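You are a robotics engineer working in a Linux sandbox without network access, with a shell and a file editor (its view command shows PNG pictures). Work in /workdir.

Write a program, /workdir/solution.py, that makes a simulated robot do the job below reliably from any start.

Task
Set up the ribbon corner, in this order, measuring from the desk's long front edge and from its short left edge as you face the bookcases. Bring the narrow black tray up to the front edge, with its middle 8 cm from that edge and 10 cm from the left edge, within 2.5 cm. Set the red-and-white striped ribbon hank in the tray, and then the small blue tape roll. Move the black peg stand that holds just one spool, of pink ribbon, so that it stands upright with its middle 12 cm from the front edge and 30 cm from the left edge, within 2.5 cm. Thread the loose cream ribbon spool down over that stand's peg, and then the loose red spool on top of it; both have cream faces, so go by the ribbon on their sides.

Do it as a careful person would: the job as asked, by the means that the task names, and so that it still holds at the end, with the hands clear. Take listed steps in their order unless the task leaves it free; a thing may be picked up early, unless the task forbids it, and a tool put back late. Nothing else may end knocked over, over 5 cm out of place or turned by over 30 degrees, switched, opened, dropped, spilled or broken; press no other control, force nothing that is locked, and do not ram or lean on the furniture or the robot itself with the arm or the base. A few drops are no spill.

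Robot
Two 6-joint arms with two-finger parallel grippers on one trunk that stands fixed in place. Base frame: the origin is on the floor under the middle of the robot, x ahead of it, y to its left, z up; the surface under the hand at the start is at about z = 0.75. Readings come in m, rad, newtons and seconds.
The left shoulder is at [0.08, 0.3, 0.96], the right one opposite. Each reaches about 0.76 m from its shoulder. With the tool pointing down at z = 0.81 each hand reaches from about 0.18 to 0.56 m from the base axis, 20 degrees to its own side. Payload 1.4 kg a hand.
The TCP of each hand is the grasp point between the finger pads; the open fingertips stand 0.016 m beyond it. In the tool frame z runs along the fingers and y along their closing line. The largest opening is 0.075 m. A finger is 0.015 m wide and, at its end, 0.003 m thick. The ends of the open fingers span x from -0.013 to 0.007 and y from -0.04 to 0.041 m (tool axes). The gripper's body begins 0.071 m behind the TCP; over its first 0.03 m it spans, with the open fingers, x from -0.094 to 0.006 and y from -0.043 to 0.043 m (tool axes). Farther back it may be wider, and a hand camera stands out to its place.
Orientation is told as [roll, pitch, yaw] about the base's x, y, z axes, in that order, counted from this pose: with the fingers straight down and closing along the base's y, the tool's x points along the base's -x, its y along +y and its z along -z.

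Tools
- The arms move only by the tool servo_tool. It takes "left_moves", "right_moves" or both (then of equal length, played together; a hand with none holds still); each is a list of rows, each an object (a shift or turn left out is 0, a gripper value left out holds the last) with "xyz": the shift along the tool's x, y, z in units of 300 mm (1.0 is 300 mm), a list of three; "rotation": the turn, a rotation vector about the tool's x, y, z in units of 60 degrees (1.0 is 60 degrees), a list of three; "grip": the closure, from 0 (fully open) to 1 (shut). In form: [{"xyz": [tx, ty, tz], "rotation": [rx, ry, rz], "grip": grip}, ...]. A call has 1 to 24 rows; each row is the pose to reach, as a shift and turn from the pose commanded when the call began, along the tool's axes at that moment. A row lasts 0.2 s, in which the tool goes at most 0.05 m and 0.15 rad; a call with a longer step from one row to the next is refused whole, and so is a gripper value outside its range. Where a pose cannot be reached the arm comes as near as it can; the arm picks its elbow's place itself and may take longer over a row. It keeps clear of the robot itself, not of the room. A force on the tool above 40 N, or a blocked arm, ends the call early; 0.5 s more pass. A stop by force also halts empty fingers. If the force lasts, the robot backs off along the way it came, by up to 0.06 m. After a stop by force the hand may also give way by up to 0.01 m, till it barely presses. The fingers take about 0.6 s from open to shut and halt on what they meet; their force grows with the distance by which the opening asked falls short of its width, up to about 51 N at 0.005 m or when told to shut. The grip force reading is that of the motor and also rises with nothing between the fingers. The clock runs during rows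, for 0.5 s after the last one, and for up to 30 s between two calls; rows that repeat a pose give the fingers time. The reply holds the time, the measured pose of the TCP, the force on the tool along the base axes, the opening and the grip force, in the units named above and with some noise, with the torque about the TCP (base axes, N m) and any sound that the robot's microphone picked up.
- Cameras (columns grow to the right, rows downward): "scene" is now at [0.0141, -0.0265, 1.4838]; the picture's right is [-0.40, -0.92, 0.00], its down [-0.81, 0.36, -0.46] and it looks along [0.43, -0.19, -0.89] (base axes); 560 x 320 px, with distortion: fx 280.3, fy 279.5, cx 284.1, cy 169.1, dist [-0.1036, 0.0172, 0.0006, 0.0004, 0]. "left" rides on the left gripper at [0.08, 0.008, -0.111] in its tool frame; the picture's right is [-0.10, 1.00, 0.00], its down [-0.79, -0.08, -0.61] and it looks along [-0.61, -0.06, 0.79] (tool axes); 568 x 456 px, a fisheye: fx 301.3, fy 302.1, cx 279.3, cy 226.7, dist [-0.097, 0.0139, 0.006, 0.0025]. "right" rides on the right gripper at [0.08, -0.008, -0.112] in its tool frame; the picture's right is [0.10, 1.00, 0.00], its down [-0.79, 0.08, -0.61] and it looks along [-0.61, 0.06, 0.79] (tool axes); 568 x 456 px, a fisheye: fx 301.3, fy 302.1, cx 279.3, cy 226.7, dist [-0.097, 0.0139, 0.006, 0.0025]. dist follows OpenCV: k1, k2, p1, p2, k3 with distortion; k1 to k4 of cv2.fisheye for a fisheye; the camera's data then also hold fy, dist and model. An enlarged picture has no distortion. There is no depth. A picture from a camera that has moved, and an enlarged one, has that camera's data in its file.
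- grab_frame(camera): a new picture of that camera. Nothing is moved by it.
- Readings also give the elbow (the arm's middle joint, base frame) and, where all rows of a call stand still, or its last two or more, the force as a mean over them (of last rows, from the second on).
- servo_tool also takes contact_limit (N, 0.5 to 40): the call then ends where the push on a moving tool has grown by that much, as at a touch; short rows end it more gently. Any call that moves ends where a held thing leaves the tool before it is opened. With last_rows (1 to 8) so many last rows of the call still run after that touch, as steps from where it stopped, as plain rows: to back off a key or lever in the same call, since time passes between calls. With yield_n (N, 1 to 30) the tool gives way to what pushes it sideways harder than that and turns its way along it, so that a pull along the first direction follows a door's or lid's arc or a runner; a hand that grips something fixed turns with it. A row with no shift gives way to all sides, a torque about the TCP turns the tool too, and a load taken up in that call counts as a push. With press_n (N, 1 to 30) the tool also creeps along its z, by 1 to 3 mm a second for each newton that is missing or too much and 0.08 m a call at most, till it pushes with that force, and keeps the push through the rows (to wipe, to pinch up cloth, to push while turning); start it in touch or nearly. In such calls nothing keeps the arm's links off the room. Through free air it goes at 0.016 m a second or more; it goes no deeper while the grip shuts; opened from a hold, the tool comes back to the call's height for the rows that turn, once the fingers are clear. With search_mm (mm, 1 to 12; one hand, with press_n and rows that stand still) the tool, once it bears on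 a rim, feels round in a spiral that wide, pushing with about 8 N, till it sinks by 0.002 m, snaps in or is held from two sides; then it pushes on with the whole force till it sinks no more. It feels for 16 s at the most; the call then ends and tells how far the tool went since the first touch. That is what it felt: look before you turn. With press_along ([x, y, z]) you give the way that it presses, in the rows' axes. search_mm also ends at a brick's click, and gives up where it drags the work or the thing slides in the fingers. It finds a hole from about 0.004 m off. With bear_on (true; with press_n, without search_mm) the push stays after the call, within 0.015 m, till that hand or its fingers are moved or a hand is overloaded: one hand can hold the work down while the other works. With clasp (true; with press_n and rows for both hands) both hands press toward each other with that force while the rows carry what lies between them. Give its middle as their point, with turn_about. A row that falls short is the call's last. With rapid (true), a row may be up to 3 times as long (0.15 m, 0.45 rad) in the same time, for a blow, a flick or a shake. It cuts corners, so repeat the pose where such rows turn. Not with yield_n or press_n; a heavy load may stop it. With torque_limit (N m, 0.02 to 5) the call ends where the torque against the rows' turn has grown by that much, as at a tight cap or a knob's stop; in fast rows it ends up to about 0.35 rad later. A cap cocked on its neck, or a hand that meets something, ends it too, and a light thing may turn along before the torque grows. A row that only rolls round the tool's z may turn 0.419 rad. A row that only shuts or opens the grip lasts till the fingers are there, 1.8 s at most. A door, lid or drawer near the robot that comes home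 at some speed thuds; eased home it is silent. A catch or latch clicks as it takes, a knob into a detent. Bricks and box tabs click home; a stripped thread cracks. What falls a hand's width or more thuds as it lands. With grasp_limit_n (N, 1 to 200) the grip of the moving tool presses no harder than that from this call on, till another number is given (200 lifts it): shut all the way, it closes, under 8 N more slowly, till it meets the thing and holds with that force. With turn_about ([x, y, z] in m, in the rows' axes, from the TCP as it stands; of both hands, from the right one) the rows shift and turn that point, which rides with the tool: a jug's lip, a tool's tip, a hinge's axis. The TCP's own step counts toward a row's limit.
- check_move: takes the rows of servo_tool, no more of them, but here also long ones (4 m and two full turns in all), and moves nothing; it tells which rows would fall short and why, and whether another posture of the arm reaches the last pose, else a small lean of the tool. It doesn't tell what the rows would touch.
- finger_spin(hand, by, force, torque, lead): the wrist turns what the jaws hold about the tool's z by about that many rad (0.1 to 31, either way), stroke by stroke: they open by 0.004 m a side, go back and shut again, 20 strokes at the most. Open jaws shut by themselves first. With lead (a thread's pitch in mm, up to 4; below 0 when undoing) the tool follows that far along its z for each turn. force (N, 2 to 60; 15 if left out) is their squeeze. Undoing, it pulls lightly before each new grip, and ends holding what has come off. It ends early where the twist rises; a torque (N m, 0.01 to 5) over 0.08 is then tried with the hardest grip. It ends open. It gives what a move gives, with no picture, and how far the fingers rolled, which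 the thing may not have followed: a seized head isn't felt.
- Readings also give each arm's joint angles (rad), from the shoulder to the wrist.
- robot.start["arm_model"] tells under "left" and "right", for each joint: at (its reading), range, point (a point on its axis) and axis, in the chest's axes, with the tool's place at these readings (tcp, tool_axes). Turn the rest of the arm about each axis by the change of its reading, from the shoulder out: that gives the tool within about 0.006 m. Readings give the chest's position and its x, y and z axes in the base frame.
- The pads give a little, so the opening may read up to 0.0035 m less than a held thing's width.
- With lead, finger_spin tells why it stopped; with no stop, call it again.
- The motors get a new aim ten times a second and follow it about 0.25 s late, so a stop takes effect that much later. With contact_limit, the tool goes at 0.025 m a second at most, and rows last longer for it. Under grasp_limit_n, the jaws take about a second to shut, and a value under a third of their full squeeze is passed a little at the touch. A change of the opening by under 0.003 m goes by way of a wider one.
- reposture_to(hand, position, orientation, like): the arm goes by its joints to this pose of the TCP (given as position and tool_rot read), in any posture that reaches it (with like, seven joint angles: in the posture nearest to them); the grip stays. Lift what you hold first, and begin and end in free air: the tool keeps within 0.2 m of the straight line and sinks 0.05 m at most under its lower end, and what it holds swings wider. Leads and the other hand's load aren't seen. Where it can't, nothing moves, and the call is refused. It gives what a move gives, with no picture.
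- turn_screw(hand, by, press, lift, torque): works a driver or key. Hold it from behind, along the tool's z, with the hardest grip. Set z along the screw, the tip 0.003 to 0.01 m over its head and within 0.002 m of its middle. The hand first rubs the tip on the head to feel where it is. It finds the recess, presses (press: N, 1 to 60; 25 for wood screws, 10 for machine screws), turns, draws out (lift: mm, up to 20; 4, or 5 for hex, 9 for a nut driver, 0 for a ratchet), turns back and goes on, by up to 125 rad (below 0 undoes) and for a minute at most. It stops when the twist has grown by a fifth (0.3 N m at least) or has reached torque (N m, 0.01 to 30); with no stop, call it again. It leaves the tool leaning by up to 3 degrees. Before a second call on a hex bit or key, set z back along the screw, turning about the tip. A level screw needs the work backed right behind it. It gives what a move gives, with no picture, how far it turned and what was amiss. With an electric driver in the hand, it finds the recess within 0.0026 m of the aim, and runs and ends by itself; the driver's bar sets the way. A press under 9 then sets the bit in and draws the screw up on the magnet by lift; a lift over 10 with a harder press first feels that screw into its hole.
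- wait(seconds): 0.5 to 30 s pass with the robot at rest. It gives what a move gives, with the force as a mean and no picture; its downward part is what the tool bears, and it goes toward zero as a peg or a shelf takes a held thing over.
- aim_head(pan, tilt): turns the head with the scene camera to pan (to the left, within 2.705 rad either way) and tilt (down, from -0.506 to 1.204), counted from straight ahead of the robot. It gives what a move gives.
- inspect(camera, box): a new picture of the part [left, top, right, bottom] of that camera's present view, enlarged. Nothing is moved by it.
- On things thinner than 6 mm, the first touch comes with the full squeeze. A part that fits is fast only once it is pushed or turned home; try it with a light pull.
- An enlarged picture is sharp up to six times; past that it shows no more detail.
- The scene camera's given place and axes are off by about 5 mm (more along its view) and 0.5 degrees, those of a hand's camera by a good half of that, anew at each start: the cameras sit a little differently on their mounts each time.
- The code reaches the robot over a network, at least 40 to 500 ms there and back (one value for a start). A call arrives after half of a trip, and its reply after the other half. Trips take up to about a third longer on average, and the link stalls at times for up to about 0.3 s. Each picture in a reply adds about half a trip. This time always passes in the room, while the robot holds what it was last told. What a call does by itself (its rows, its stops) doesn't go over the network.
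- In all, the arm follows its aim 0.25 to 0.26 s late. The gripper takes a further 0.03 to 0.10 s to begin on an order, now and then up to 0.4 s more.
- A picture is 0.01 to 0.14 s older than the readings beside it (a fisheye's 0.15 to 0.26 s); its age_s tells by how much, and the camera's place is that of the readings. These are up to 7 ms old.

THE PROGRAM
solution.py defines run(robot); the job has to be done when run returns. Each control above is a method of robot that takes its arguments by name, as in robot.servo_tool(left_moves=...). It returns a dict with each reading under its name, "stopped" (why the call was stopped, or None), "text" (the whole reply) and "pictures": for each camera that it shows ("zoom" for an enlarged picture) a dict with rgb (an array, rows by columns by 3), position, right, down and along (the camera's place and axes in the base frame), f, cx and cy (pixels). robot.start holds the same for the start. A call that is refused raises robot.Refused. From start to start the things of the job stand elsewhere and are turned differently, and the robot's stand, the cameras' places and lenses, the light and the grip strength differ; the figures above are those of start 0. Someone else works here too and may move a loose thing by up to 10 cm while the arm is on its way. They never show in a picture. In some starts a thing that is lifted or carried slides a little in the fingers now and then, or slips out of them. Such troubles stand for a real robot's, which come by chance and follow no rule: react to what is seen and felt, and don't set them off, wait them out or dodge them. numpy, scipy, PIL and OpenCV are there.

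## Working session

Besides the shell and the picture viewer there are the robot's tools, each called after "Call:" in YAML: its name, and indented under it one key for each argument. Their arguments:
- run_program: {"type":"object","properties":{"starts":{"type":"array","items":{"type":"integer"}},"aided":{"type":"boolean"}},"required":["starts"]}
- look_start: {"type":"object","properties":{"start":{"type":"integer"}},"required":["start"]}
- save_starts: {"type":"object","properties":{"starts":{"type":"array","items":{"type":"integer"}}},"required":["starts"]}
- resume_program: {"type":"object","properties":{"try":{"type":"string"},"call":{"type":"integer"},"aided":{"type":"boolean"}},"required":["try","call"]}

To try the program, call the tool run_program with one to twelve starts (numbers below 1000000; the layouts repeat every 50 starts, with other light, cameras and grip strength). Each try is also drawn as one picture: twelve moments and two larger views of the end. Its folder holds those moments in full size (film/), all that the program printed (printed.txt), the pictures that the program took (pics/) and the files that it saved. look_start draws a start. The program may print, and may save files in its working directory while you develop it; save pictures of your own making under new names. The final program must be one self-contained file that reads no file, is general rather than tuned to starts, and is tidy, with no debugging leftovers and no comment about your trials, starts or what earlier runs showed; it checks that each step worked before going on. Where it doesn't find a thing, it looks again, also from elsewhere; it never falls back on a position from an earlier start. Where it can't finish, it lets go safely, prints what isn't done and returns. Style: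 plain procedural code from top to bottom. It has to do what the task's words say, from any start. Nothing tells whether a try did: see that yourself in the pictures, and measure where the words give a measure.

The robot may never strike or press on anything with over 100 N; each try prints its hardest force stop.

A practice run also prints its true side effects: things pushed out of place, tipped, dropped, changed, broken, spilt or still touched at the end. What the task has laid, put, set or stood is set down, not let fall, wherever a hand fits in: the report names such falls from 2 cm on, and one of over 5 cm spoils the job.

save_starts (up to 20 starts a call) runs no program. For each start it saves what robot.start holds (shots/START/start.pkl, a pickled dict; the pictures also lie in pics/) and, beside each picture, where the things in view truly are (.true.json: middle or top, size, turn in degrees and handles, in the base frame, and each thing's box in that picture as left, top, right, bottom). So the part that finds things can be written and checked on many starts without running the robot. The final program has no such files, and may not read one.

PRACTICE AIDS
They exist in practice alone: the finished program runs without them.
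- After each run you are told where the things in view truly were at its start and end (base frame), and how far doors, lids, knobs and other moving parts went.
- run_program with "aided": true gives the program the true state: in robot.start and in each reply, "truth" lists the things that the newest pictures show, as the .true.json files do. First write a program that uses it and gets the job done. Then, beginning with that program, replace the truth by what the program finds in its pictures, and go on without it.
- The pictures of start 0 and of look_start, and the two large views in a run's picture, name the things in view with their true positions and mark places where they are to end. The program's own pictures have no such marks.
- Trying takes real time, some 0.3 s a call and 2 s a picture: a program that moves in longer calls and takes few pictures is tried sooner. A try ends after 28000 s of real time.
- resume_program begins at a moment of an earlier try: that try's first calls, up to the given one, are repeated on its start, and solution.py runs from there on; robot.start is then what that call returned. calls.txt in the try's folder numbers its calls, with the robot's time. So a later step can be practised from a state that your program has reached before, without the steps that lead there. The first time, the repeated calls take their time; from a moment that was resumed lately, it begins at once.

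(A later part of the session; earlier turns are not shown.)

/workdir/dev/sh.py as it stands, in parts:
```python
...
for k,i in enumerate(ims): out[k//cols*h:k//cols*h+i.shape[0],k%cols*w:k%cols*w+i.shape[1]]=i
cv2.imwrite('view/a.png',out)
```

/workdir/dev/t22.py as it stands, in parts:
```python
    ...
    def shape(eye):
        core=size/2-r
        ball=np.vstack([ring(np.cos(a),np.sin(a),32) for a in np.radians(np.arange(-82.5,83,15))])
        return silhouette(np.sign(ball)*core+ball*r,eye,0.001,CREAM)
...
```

Call:
run_program:
  starts: [40,41,42,43,44,45,46,47,48,49]

```text
start 40: the program ran to its end; ended at 340 s after 299 calls; force stops 0; side effects: none; picture: runs/043_start40/film.png
truly, at the start (base frame, m): ribbon tray middle [0.618, 0.233, 0.758], turned 0.0 degrees; white packing desk middle [0.755, -0.85, 0.375], turned -90.0 degrees; striped ribbon hank middle [0.474, 0.188, 0.757], turned -112.0 degrees; ribbon tray top [0.618, 0.233, 0.754], turned 0.0 degrees; washi tape roll middle [0.384, 0.063, 0.758], turned -30.0 degrees; tall ribbon stand middle [0.532, -0.026, 0.82], turned 161.0 degrees; ribbon spool middle [0.514, -0.128, 0.762], turned -13.0 degrees; ribbon spool middle [0.405, -0.136, 0.762], turned 52.0 degrees; sheet of tissue paper middle [0.405, -0.34, 0.75], its own corners [[0.305, -0.215, 0.75], [0.305, -0.465, 0.75], [0.505, -0.465, 0.75], [0.505, -0.215, 0.75]], 100% lying open; ribbon spool middle [0.532, -0.026, 0.77], turned 161.0 degrees; flat yellow parcel middle [0.703, -0.378, 0.757], turned -32.0 degrees; flat pink parcel middle [0.708, -0.384, 0.764], turned -31.0 degrees; bubble wrap sheet middle [0.699, -0.395, 0.752], turned -90.0 degrees; small filled mailer middle [0.748, -0.377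, 0.833], turned -90.0 degrees; order card middle [0.58, -0.665, 0.75], turned -90.0 degrees; crumpled filled mailer middle [0.826, -0.188, 0.85], turned -90.0 degrees
truly, at the end (base frame, m): ribbon tray middle [0.365, 0.196, 0.758], turned -1.0 degrees; white packing desk middle [0.755, -0.85, 0.375], turned -90.0 degrees; striped ribbon hank middle [0.365, 0.197, 0.761], turned 179.0 degrees; ribbon tray top [0.365, 0.196, 0.754], turned -1.0 degrees; washi tape roll middle [0.363, 0.152, 0.762], turned -31.0 degrees; tall ribbon stand middle [0.399, -0.003, 0.82], turned 162.0 degrees; ribbon spool middle [0.399, -0.002, 0.793], turned -12.0 degrees; ribbon spool middle [0.398, -0.003, 0.816], turned 53.0 degrees; sheet of tissue paper middle [0.405, -0.34, 0.75], its own corners [[0.305, -0.215, 0.75], [0.305, -0.465, 0.75], [0.505, -0.465, 0.75], [0.505, -0.215, 0.75]], 100% lying open; order card middle [0.58, -0.665, 0.75], turned -90.0 degrees; flat yellow parcel middle [0.703, -0.378, 0.757], turned -32.0 degrees; flat pink parcel middle [0.708, -0.384, 0.764], turned -31.0 degrees; bubble wrap sheet middle [0.699, -0.395, 0.752], turned -90.0 degrees; small filled mailer middle [0.748, -0.377, 0.833], turned -90.0 degrees
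Trying again: the tray has been moved
The ribbon corner is set up.

start 41: the program ran to its end; ended at 433 s after 361 calls; force stops 0; side effects: none; picture: runs/043_start41/film.png
truly, at the start (base frame, m): ribbon tray middle [0.694, -0.059, 0.758], turned 0.0 degrees; white packing desk middle [0.805, -0.95, 0.375], turned -90.0 degrees; striped ribbon hank middle [0.622, 0.148, 0.757], turned -132.0 degrees; ribbon tray top [0.694, -0.059, 0.754], turned 0.0 degrees; washi tape roll middle [0.586, 0.025, 0.758], turned 123.0 degrees; tall ribbon stand middle [0.581, -0.12, 0.82], turned 44.0 degrees; ribbon spool middle [0.539, -0.222, 0.762], turned 173.0 degrees; ribbon spool middle [0.431, -0.237, 0.762], turned -97.0 degrees; sheet of tissue paper middle [0.455, -0.44, 0.75], its own corners [[0.355, -0.315, 0.75], [0.355, -0.565, 0.75], [0.555, -0.565, 0.75], [0.555, -0.315, 0.75]], 100% lying open; ribbon spool middle [0.581, -0.12, 0.77], turned 45.0 degrees; flat yellow parcel middle [0.753, -0.478, 0.757], turned -32.0 degrees; flat pink parcel middle [0.758, -0.484, 0.764], turned -31.0 degrees; bubble wrap sheet middle [0.749, -0.495, 0.752], turned -90.0 degrees; small filled mailer middle [0.798, -0.477, 0.833], turned -90.0 degrees
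truly, at the end (base frame, m): ribbon tray middle [0.4, 0.102, 0.758], turned 0.0 degrees; white packing desk middle [0.805, -0.95, 0.375], turned -90.0 degrees; striped ribbon hank middle [0.399, 0.104, 0.761], turned 180.0 degrees; ribbon tray top [0.4, 0.102, 0.754], turned 0.0 degrees; washi tape roll middle [0.4, 0.147, 0.762], turned 92.0 degrees; tall ribbon stand middle [0.438, -0.098, 0.82], turned 44.0 degrees; ribbon spool middle [0.439, -0.098, 0.793], turned -152.0 degrees; ribbon spool middle [0.438, -0.098, 0.816], turned -97.0 degrees; sheet of tissue paper middle [0.455, -0.44, 0.75], its own corners [[0.355, -0.315, 0.75], [0.355, -0.565, 0.75], [0.555, -0.565, 0.75], [0.555, -0.315, 0.75]], 100% lying open; ribbon spool middle [0.438, -0.098, 0.77], turned 44.0 degrees
Trying again: the cream spool has been moved
The ribbon corner is set up.

start 42: the program ran to its end; ended at 418 s after 296 calls; force stops 0; side effects: none; picture: runs/043_start42/film.png
truly, at the start (base frame, m): ribbon tray middle [0.563, 0.152, 0.758], turned 0.0 degrees; white packing desk middle [0.705, -0.9, 0.375], turned -90.0 degrees; striped ribbon hank middle [0.398, 0.052, 0.757], turned -166.0 degrees; ribbon tray top [0.563, 0.152, 0.754], turned 0.0 degrees; washi tape roll middle [0.36, -0.016, 0.758], turned 35.0 degrees; tall ribbon stand middle [0.462, -0.061, 0.82], turned -104.0 degrees; ribbon spool middle [0.424, -0.161, 0.762], turned 17.0 degrees; ribbon spool middle [0.309, -0.15, 0.762], turned 113.0 degrees; sheet of tissue paper middle [0.355, -0.39, 0.75], its own corners [[0.255, -0.265, 0.75], [0.255, -0.515, 0.75], [0.455, -0.515, 0.75], [0.455, -0.265, 0.75]], 100% lying open; ribbon spool middle [0.462, -0.061,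 0.77], turned -104.0 degrees; flat yellow parcel middle [0.653, -0.428, 0.757], turned -32.0 degrees; flat pink parcel middle [0.658, -0.434, 0.764], turned -31.0 degrees; bubble wrap sheet middle [0.649, -0.445, 0.752], turned -90.0 degrees; small filled mailer middle [0.698, -0.427, 0.833], turned -90.0 degrees; crumpled filled mailer middle [0.776, -0.238, 0.85], turned -90.0 degrees
truly, at the end (base frame, m): ribbon tray middle [0.306, 0.157, 0.758], turned 0.0 degrees; white packing desk middle [0.705, -0.9, 0.375], turned -90.0 degrees; striped ribbon hank middle [0.306, 0.157, 0.761], turned 180.0 degrees; ribbon tray top [0.306, 0.157, 0.754], turned 0.0 degrees; washi tape roll middle [0.305, 0.111, 0.762], turned 34.0 degrees; tall ribbon stand middle [0.348, -0.045, 0.82], turned -104.0 degrees; ribbon spool middle [0.347, -0.045, 0.793], turned 15.0 degrees; ribbon spool middle [0.347, -0.044, 0.816], turned 114.0 degrees; sheet of tissue paper middle [0.355, -0.39, 0.75], its own corners [[0.255, -0.265, 0.75], [0.255, -0.515, 0.75], [0.455, -0.515, 0.75], [0.455, -0.265, 0.75]], 100% lying open; flat yellow parcel middle [0.653, -0.428, 0.757], turned -32.0 degrees; flat pink parcel middle [0.658, -0.434, 0.764], turned -31.0 degrees; bubble wrap sheet middle [0.649, -0.445, 0.752], turned -90.0 degrees; small filled mailer middle [0.698, -0.427, 0.833], turned -90.0 degrees; order card middle [0.53, -0.715, 0.75], turned -90.0 degrees; ribbon spool middle [0.348, -0.045, 0.77], turned -104.0 degrees
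The ribbon corner is set up.

start 43: the program ran to its end; ended at 353 s after 291 calls; force stops 0; side effects: none; picture: runs/043_start43/film.png
truly, at the start (base frame, m): ribbon tray middle [0.647, -0.001, 0.758], turned 0.0 degrees; white packing desk middle [0.755, -0.9, 0.375], turned -90.0 degrees; striped ribbon hank middle [0.467, 0.223, 0.757], turned 62.0 degrees; ribbon tray top [0.647, -0.001, 0.754], turned 0.0 degrees; washi tape roll middle [0.494, 0.099, 0.758], turned -108.0 degrees; tall ribbon stand middle [0.526, -0.08, 0.82], turned -77.0 degrees; ribbon spool middle [0.506, -0.194, 0.762], turned -139.0 degrees; ribbon spool middle [0.379, -0.151, 0.762], turned -129.0 degrees; sheet of tissue paper middle [0.405, -0.39, 0.75], its own corners [[0.305, -0.265, 0.75], [0.305, -0.515, 0.75], [0.505, -0.515, 0.75], [0.505, -0.265, 0.75]], 100% lying open; ribbon spool middle [0.526, -0.08, 0.77], turned -77.0 degrees; flat yellow parcel middle [0.703, -0.428, 0.757], turned -32.0 degrees; flat pink parcel middle [0.708, -0.434, 0.764], turned -31.0 degrees; bubble wrap sheet middle [0.699, -0.445, 0.752], turned -90.0 degrees; small filled mailer middle [0.748, -0.427, 0.833], turned -90.0 degrees; crumpled filled mailer middle [0.826, -0.238, 0.85], turned -90.0 degrees
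truly, at the end (base frame, m): ribbon tray middle [0.365, 0.15, 0.758], turned -1.0 degrees; white packing desk middle [0.755, -0.9, 0.375], turned -90.0 degrees; striped ribbon hank middle [0.365, 0.15, 0.761], turned -1.0 degrees; ribbon tray top [0.365, 0.15, 0.754], turned -1.0 degrees; washi tape roll middle [0.365, 0.104, 0.762], turned -92.0 degrees; tall ribbon stand middle [0.4, -0.049, 0.82], turned -77.0 degrees; ribbon spool middle [0.399, -0.049, 0.793], turned -139.0 degrees; ribbon spool middle [0.4, -0.05, 0.816], turned -129.0 degrees; sheet of tissue paper middle [0.405, -0.39, 0.75], its own corners [[0.305, -0.265, 0.75], [0.305, -0.515, 0.75], [0.505, -0.515, 0.75], [0.505, -0.265, 0.75]], 100% lying open; flat yellow parcel middle [0.703, -0.428, 0.757], turned -32.0 degrees; flat pink parcel middle [0.708, -0.434, 0.764], turned -31.0 degrees; bubble wrap sheet middle [0.699, -0.445, 0.752], turned -90.0 degrees; order card middle [0.58, -0.715, 0.75], turned -90.0 degrees; ribbon spool middle [0.4, -0.049, 0.77], turned -77.0 degrees; small filled mailer middle [0.748, -0.427, 0.833], turned -90.0 degrees
The ribbon corner is set up.

start 44: the program ran to its end; ended at 390 s after 343 calls; force stops 0; side effects: none; picture: runs/043_start44/film.png
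truly, at the start (base frame, m): ribbon tray middle [0.685, 0.051, 0.758], turned 0.0 degrees; white packing desk middle [0.755, -0.95, 0.375], turned -90.0 degrees; striped ribbon hank middle [0.557, 0.163, 0.757], turned 58.0 degrees; ribbon tray top [0.685, 0.051, 0.754], turned 0.0 degrees; washi tape roll middle [0.355, -0.026, 0.758], turned -146.0 degrees; tall ribbon stand middle [0.528, -0.134, 0.82], turned -163.0 degrees; ribbon spool middle [0.509, -0.27, 0.762], turned -177.0 degrees; ribbon spool middle [0.32, -0.235, 0.762], turned 153.0 degrees; sheet of tissue paper middle [0.405, -0.44, 0.75], its own corners [[0.305, -0.315, 0.75], [0.305, -0.565, 0.75], [0.505, -0.565, 0.75], [0.505, -0.315, 0.75]], 100% lying open; ribbon spool middle [0.528, -0.134, 0.77], turned -163.0 degrees; flat yellow parcel middle [0.703, -0.478, 0.757], turned -32.0 degrees; flat pink parcel middle [0.708, -0.484, 0.764], turned -31.0 degrees; bubble wrap sheet middle [0.699, -0.495, 0.752], turned -90.0 degrees; small filled mailer middle [0.748, -0.477, 0.833], turned -90.0 degrees; crumpled filled mailer middle [0.826, -0.288, 0.85], turned -90.0 degrees
truly, at the end (base frame, m): ribbon tray middle [0.359, 0.1, 0.758], turned 0.0 degrees; white packing desk middle [0.755, -0.95, 0.375], turned -90.0 degrees; striped ribbon hank middle [0.36, 0.1, 0.761], turned 0.0 degrees; ribbon tray top [0.359, 0.1, 0.754], turned 0.0 degrees; washi tape roll middle [0.359, 0.056, 0.762], turned -146.0 degrees; tall ribbon stand middle [0.401, -0.096, 0.82], turned -165.0 degrees; ribbon spool middle [0.401, -0.096, 0.793], turned -177.0 degrees; ribbon spool middle [0.402, -0.096, 0.816], turned 153.0 degrees; sheet of tissue paper middle [0.405, -0.44, 0.75], its own corners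 [[0.305, -0.315, 0.75], [0.305, -0.565, 0.75], [0.505, -0.565, 0.75], [0.505, -0.315, 0.75]], 100% lying open; ribbon spool middle [0.401, -0.095, 0.77], turned -165.0 degrees; flat yellow parcel middle [0.703, -0.478, 0.757], turned -32.0 degrees; flat pink parcel middle [0.708, -0.484, 0.764], turned -31.0 degrees; bubble wrap sheet middle [0.699, -0.495, 0.752], turned -90.0 degrees; small filled mailer middle [0.748, -0.477, 0.833], turned -90.0 degrees
The ribbon corner is set up.

start 45: the program ran to its end; ended at 391 s after 339 calls; force stops 0; side effects: none; picture: runs/043_start45/film.png
truly, at the start (base frame, m): ribbon tray middle [0.626, 0.157, 0.758], turned 0.0 degrees; white packing desk middle [0.755, -0.9, 0.375], turned -90.0 degrees; striped ribbon hank middle [0.492, 0.132, 0.757], turned 132.0 degrees; ribbon tray top [0.626, 0.157, 0.754], turned 0.0 degrees; washi tape roll middle [0.375, 0.012, 0.758], turned -158.0 degrees; tall ribbon stand middle [0.525, -0.072, 0.82], turned 46.0 degrees; ribbon spool middle [0.473, -0.179, 0.762], turned 10.0 degrees; ribbon spool middle [0.381, -0.153, 0.762], turned -83.0 degrees; sheet of tissue paper middle [0.405, -0.39, 0.75], its own corners [[0.305, -0.265, 0.75], [0.305, -0.515, 0.75], [0.505, -0.515, 0.75], [0.505, -0.265, 0.75]], 100% lying open; ribbon spool middle [0.525, -0.072, 0.77], turned 46.0 degrees; flat yellow parcel middle [0.703, -0.428, 0.757], turned -32.0 degrees; flat pink parcel middle [0.708, -0.434, 0.764], turned -31.0 degrees; bubble wrap sheet middle [0.699, -0.445, 0.752], turned -90.0 degrees; small filled mailer middle [0.748, -0.427, 0.833], turned -90.0 degrees; crumpled filled mailer middle [0.826, -0.238, 0.85], turned -90.0 degrees
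truly, at the end (base frame, m): ribbon tray middle [0.364, 0.149, 0.758], turned -1.0 degrees; white packing desk middle [0.755, -0.9, 0.375], turned -90.0 degrees; striped ribbon hank middle [0.366, 0.148, 0.761], turned -1.0 degrees; ribbon tray top [0.364, 0.149, 0.754], turned -1.0 degrees; washi tape roll middle [0.365, 0.194, 0.762], turned -159.0 degrees; tall ribbon stand middle [0.399, -0.048, 0.82], turned 54.0 degrees; ribbon spool middle [0.4, -0.049, 0.793], turned 6.0 degrees; ribbon spool middle [0.4, -0.049, 0.816], turned -82.0 degrees; sheet of tissue paper middle [0.405, -0.39, 0.75], its own corners [[0.305, -0.265, 0.75], [0.305, -0.515, 0.75], [0.505, -0.515, 0.75], [0.505, -0.265, 0.75]], 100% lying open; order card middle [0.58, -0.715, 0.75], turned -90.0 degrees; flat yellow parcel middle [0.703, -0.428, 0.757], turned -32.0 degrees; flat pink parcel middle [0.708, -0.434, 0.764], turned -31.0 degrees; bubble wrap sheet middle [0.699, -0.445, 0.752], turned -90.0 degrees; ribbon spool middle [0.4, -0.048, 0.77], turned 54.0 degrees; small filled mailer middle [0.748, -0.427, 0.833], turned -90.0 degrees
Trying again: the left hand was stopped: stopped in row 8 (left hand): the held thing left the tool; the commanded pose is now the measured one
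The ribbon corner is set up.

start 46: the program ran to its end; ended at 433 s after 320 calls; force stops 0; side effects: none; picture: runs/043_start46/film.png
truly, at the start (base frame, m): ribbon tray middle [0.455, 0.074, 0.758], turned 0.0 degrees; white packing desk middle [0.755, -0.9, 0.375], turned -90.0 degrees; striped ribbon hank middle [0.575, 0.114, 0.757], turned 54.0 degrees; ribbon tray top [0.455, 0.074, 0.754], turned 0.0 degrees; washi tape roll middle [0.369, 0.004, 0.758], turned -140.0 degrees; tall ribbon stand middle [0.56, -0.057, 0.82], turned 174.0 degrees; ribbon spool middle [0.5, -0.186, 0.762], turned 165.0 degrees; ribbon spool middle [0.318, -0.173, 0.762], turned -6.0 degrees; sheet of tissue paper middle [0.405, -0.39, 0.75], its own corners [[0.305, -0.265, 0.75], [0.305, -0.515, 0.75], [0.505, -0.515, 0.75], [0.505, -0.265, 0.75]], 100% lying open; ribbon spool middle [0.56, -0.057, 0.77], turned 174.0 degrees; flat yellow parcel middle [0.703, -0.428, 0.757], turned -32.0 degrees; flat pink parcel middle [0.708, -0.434, 0.764], turned -31.0 degrees; bubble wrap sheet middle [0.699, -0.445, 0.752], turned -90.0 degrees; small filled mailer middle [0.748, -0.427, 0.833], turned -90.0 degrees; crumpled filled mailer middle [0.826, -0.238, 0.85], turned -90.0 degrees
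truly, at the end (base frame, m): ribbon tray middle [0.363, 0.152, 0.758], turned 0.0 degrees; white packing desk middle [0.755, -0.9, 0.375], turned -90.0 degrees; striped ribbon hank middle [0.362, 0.15, 0.761], turned 0.0 degrees; ribbon tray top [0.363, 0.152, 0.754], turned 0.0 degrees; washi tape roll middle [0.363, 0.198, 0.762], turned -138.0 degrees; tall ribbon stand middle [0.4, -0.05, 0.82], turned 172.0 degrees; ribbon spool middle [0.401, -0.051, 0.793], turned 166.0 degrees; ribbon spool middle [0.4, -0.05, 0.816], turned -5.0 degrees; sheet of tissue paper middle [0.405, -0.39, 0.75], its own corners [[0.305, -0.265, 0.75], [0.305, -0.515, 0.75], [0.505, -0.515, 0.75], [0.505, -0.265, 0.75]], 100% lying open; flat yellow parcel middle [0.703, -0.428, 0.757], turned -32.0 degrees; flat pink parcel middle [0.708, -0.434, 0.764], turned -31.0 degrees; bubble wrap sheet middle [0.699, -0.445, 0.752], turned -90.0 degrees; order card middle [0.58, -0.715, 0.75], turned -90.0 degrees; ribbon spool middle [0.4, -0.051, 0.77], turned 172.0 degrees; small filled mailer middle [0.748, -0.427, 0.833], turned -90.0 degrees
The ribbon corner is set up.

start 47: the program ran to its end; ended at 467 s after 387 calls; force stops 0; side effects: none; picture: runs/043_start47/film.png
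truly, at the start (base frame, m): ribbon tray middle [0.675, 0.199, 0.758], turned 0.0 degrees; white packing desk middle [0.805, -0.9, 0.375], turned -90.0 degrees; striped ribbon hank middle [0.587, 0.206, 0.757], turned -162.0 degrees; ribbon tray top [0.675, 0.199, 0.754], turned 0.0 degrees; washi tape roll middle [0.531, 0.116, 0.758], turned -28.0 degrees; tall ribbon stand middle [0.569, -0.092, 0.82], turned -90.0 degrees; ribbon spool middle [0.526, -0.192, 0.762], turned 133.0 degrees; ribbon spool middle [0.415, -0.203, 0.762], turned -149.0 degrees; sheet of tissue paper middle [0.455, -0.39, 0.75], its own corners [[0.355, -0.265, 0.75], [0.355, -0.515, 0.75], [0.555, -0.515, 0.75], [0.555, -0.265, 0.75]], 100% lying open; ribbon spool middle [0.569, -0.092, 0.77], turned -90.0 degrees; flat yellow parcel middle [0.753, -0.428, 0.757], turned -32.0 degrees; flat pink parcel middle [0.758, -0.434, 0.764], turned -31.0 degrees; bubble wrap sheet middle [0.749, -0.445, 0.752], turned -90.0 degrees; small filled mailer middle [0.798, -0.427, 0.833], turned -90.0 degrees
truly, at the end (base frame, m): ribbon tray middle [0.411, 0.149, 0.758], turned 0.0 degrees; white packing desk middle [0.805, -0.9, 0.375], turned -90.0 degrees; striped ribbon hank middle [0.41, 0.152, 0.761], turned -180.0 degrees; ribbon tray top [0.411, 0.149, 0.754], turned 0.0 degrees; washi tape roll middle [0.411, 0.105, 0.762], turned 0.0 degrees; tall ribbon stand middle [0.451, -0.05, 0.82], turned -91.0 degrees; ribbon spool middle [0.451, -0.051, 0.793], turned 133.0 degrees; ribbon spool middle [0.451, -0.051, 0.816], turned -149.0 degrees; sheet of tissue paper middle [0.455, -0.39, 0.75], its own corners [[0.355, -0.265, 0.75], [0.355, -0.515, 0.75], [0.555, -0.515, 0.75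], [0.555, -0.265, 0.75]], 100% lying open; ribbon spool middle [0.451, -0.05, 0.77], turned -91.0 degrees
Trying again: the tray has been moved
The ribbon corner is set up.

start 48: the program ran to its end; ended at 360 s after 332 calls; force stops 0; side effects: none; picture: runs/043_start48/film.png
truly, at the start (base frame, m): ribbon tray middle [0.482, 0.085, 0.758], turned 0.0 degrees; white packing desk middle [0.705, -0.9, 0.375], turned -90.0 degrees; striped ribbon hank middle [0.505, 0.23, 0.757], turned -91.0 degrees; ribbon tray top [0.482, 0.085, 0.754], turned 0.0 degrees; washi tape roll middle [0.55, 0.119, 0.758], turned 103.0 degrees; tall ribbon stand middle [0.539, -0.051, 0.82], turned -92.0 degrees; ribbon spool middle [0.467, -0.169, 0.762], turned 148.0 degrees; ribbon spool middle [0.301, -0.155, 0.762], turned 11.0 degrees; sheet of tissue paper middle [0.355, -0.39, 0.75], its own corners [[0.255, -0.265, 0.75], [0.255, -0.515, 0.75], [0.455, -0.515, 0.75], [0.455, -0.265, 0.75]], 100% lying open; flat yellow parcel middle [0.653, -0.428, 0.757], turned -32.0 degrees; ribbon spool middle [0.539, -0.051, 0.77], turned -92.0 degrees; flat pink parcel middle [0.658, -0.434, 0.764], turned -31.0 degrees; bubble wrap sheet middle [0.649, -0.445, 0.752], turned -90.0 degrees; small filled mailer middle [0.698, -0.427, 0.833], turned -90.0 degrees; crumpled filled mailer middle [0.776, -0.238, 0.85], turned -90.0 degrees
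truly, at the end (base frame, m): ribbon tray middle [0.314, 0.148, 0.758], turned 0.0 degrees; white packing desk middle [0.705, -0.9, 0.375], turned -90.0 degrees; striped ribbon hank middle [0.314, 0.148, 0.761], turned -180.0 degrees; ribbon tray top [0.314, 0.148, 0.754], turned 0.0 degrees; washi tape roll middle [0.315, 0.193, 0.762], turned 105.0 degrees; tall ribbon stand middle [0.351, -0.051, 0.82], turned -91.0 degrees; ribbon spool middle [0.35, -0.051, 0.793], turned 150.0 degrees; ribbon spool middle [0.35, -0.051, 0.816], turned 11.0 degrees; sheet of tissue paper middle [0.355, -0.39, 0.75], its own corners [[0.255, -0.265, 0.75], [0.255, -0.515, 0.75], [0.455, -0.515, 0.75], [0.455, -0.265, 0.75]], 100% lying open; flat yellow parcel middle [0.653, -0.428, 0.757], turned -32.0 degrees; flat pink parcel middle [0.658, -0.434, 0.764], turned -31.0 degrees; bubble wrap sheet middle [0.649, -0.445, 0.752], turned -90.0 degrees; small filled mailer middle [0.698, -0.427, 0.833], turned -90.0 degrees; order card middle [0.53, -0.715, 0.75], turned -90.0 degrees; ribbon spool middle [0.351, -0.051, 0.77], turned -91.0 degrees
Trying again: the tray is not where it was
The ribbon corner is set up.

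start 49: the program ran to its end; ended at 372 s after 313 calls; force stops 0; side effects: none; picture: runs/043_start49/film.png
truly, at the start (base frame, m): ribbon tray middle [0.613, 0.109, 0.758], turned 0.0 degrees; white packing desk middle [0.755, -0.9, 0.375], turned -90.0 degrees; striped ribbon hank middle [0.486, 0.061, 0.757], turned 173.0 degrees; ribbon tray top [0.613, 0.109, 0.754], turned 0.0 degrees; washi tape roll middle [0.457, -0.042, 0.758], turned -107.0 degrees; tall ribbon stand middle [0.551, -0.063, 0.82], turned -134.0 degrees; ribbon spool middle [0.513, -0.195, 0.762], turned -143.0 degrees; ribbon spool middle [0.395, -0.167, 0.762], turned -124.0 degrees; sheet of tissue paper middle [0.405, -0.39, 0.75], its own corners [[0.305, -0.265, 0.75], [0.305, -0.515, 0.75], [0.505, -0.515, 0.75], [0.505, -0.265, 0.75]], 100% lying open; ribbon spool middle [0.551, -0.063, 0.77], turned -134.0 degrees; flat yellow parcel middle [0.703, -0.428, 0.757], turned -32.0 degrees; flat pink parcel middle [0.708, -0.434, 0.764], turned -31.0 degrees; bubble wrap sheet middle [0.699, -0.445, 0.752], turned -90.0 degrees; small filled mailer middle [0.748, -0.427, 0.833], turned -90.0 degrees; crumpled filled mailer middle [0.826, -0.238, 0.85], turned -90.0 degrees
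truly, at the end (base frame, m): ribbon tray middle [0.361, 0.156, 0.758], turned 0.0 degrees; white packing desk middle [0.755, -0.9, 0.375], turned -90.0 degrees; striped ribbon hank middle [0.361, 0.159, 0.761], turned -179.0 degrees; ribbon tray top [0.361, 0.156, 0.754], turned 0.0 degrees; washi tape roll middle [0.361, 0.112, 0.762], turned -110.0 degrees; tall ribbon stand middle [0.399, -0.049, 0.82], turned -134.0 degrees; ribbon spool middle [0.4, -0.049, 0.793], turned -143.0 degrees; ribbon spool middle [0.4, -0.049, 0.816], turned -121.0 degrees; sheet of tissue paper middle [0.405, -0.39, 0.75], its own corners [[0.305, -0.265, 0.75], [0.305, -0.515, 0.75], [0.505, -0.515, 0.75], [0.505, -0.265, 0.75]], 100% lying open; flat yellow parcel middle [0.703, -0.428, 0.757], turned -32.0 degrees; flat pink parcel middle [0.708, -0.434, 0.764], turned -31.0 degrees; ribbon spool middle [0.399, -0.048, 0.77], turned -134.0 degrees; bubble wrap sheet middle [0.699, -0.445, 0.752], turned -90.0 degrees; order card middle [0.58, -0.715, 0.75], turned -90.0 degrees; small filled mailer middle [0.748, -0.427, 0.833], turned -90.0 degrees
Trying again: the red spool is not where it was
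The ribbon corner is set up.
```

```bash
cd /workdir && ls runs/043_start45/film; python3 - <<'EOF'
import cv2,glob,json,numpy as np
tiles=[]
for s in range(40,50):
    f=sorted(glob.glob(f'runs/043_start{s}/pics/*_zoom.png'))
    big=[p for p in f if cv2.imread(p).shape[1]>cv2.imread(p).shape[0]*1.5]
    im=cv2.resize(cv2.imread(big[-2]),(560,320))[110:320,20:420]
    im=cv2.resize(im,(600,315),interpolation=cv2.INTER_CUBIC)
    cv2.putText(im,str(s),(5,25),0,0.9,(0,0,255),2); tiles.append(im)
cv2.imwrite('view/a.png',np.vstack([np.hstack(tiles[i:i+2]) for i in range(0,10,2)]))
EOF
md5sum solution.py
```

```text
00_0s.png
01_23s.png
02_39s.png
03_64s.png
04_86s.png
05_117s.png
06_141s.png
07_177s.png
08_221s.png
09_275s.png
10_327s.png
11_391s.png
e08e3f60462e7a9180c3102b7c0bf55c  solution.py
```

View /workdir/view/a.png

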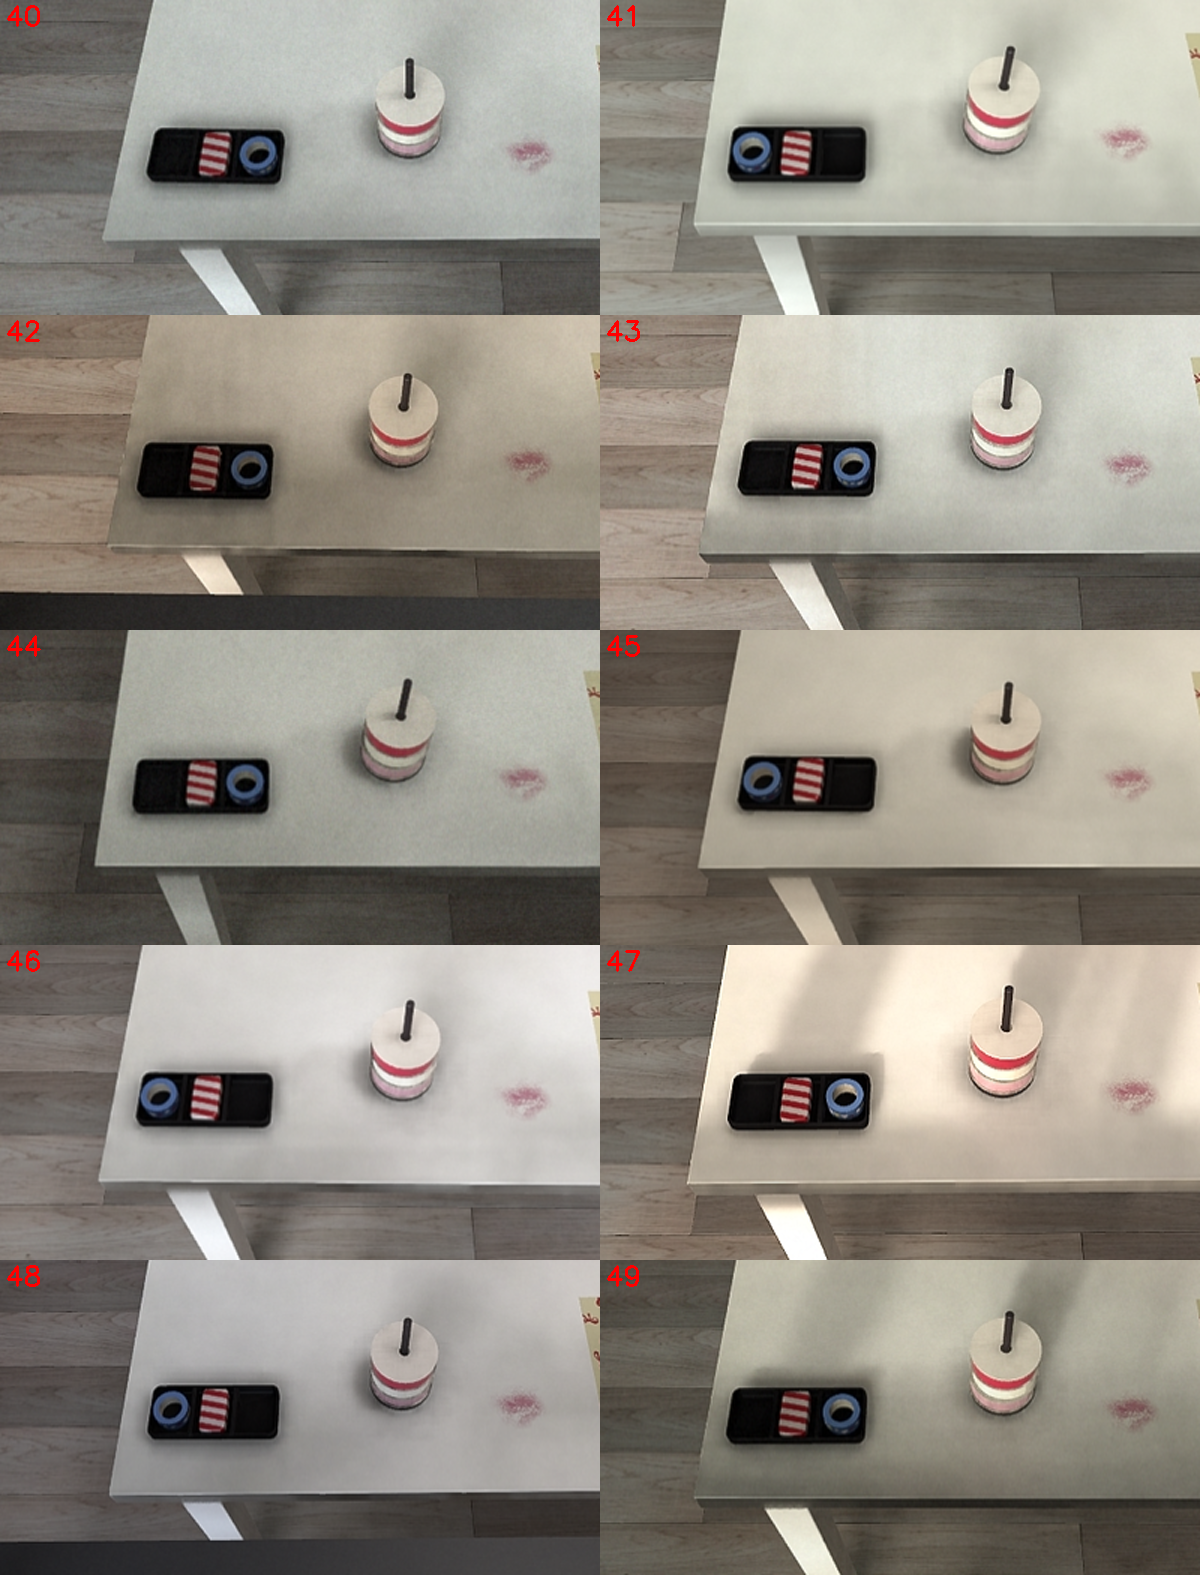

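View /workdir/runs/043_start45/film.png

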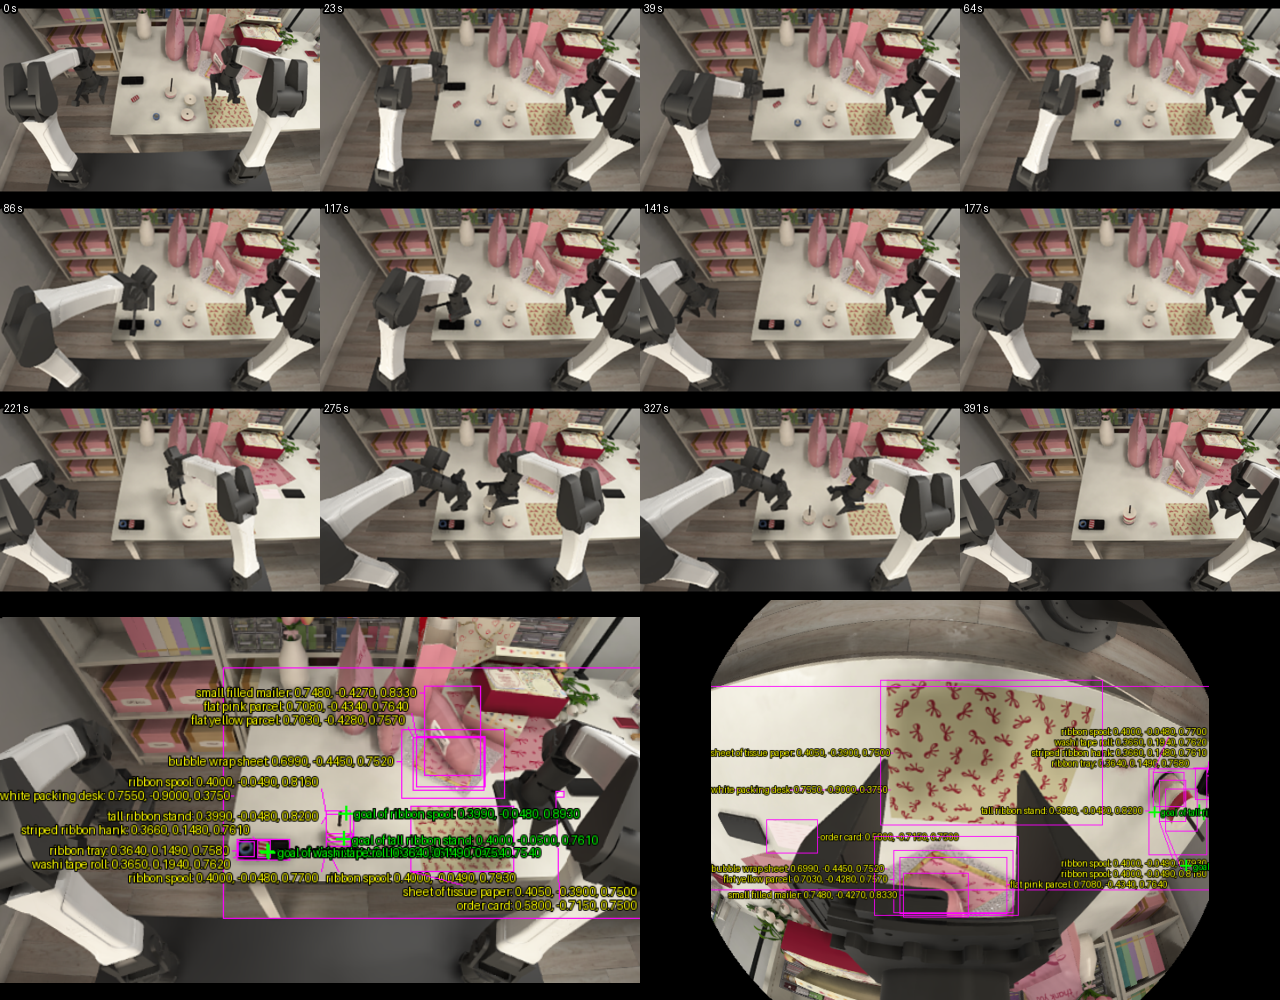

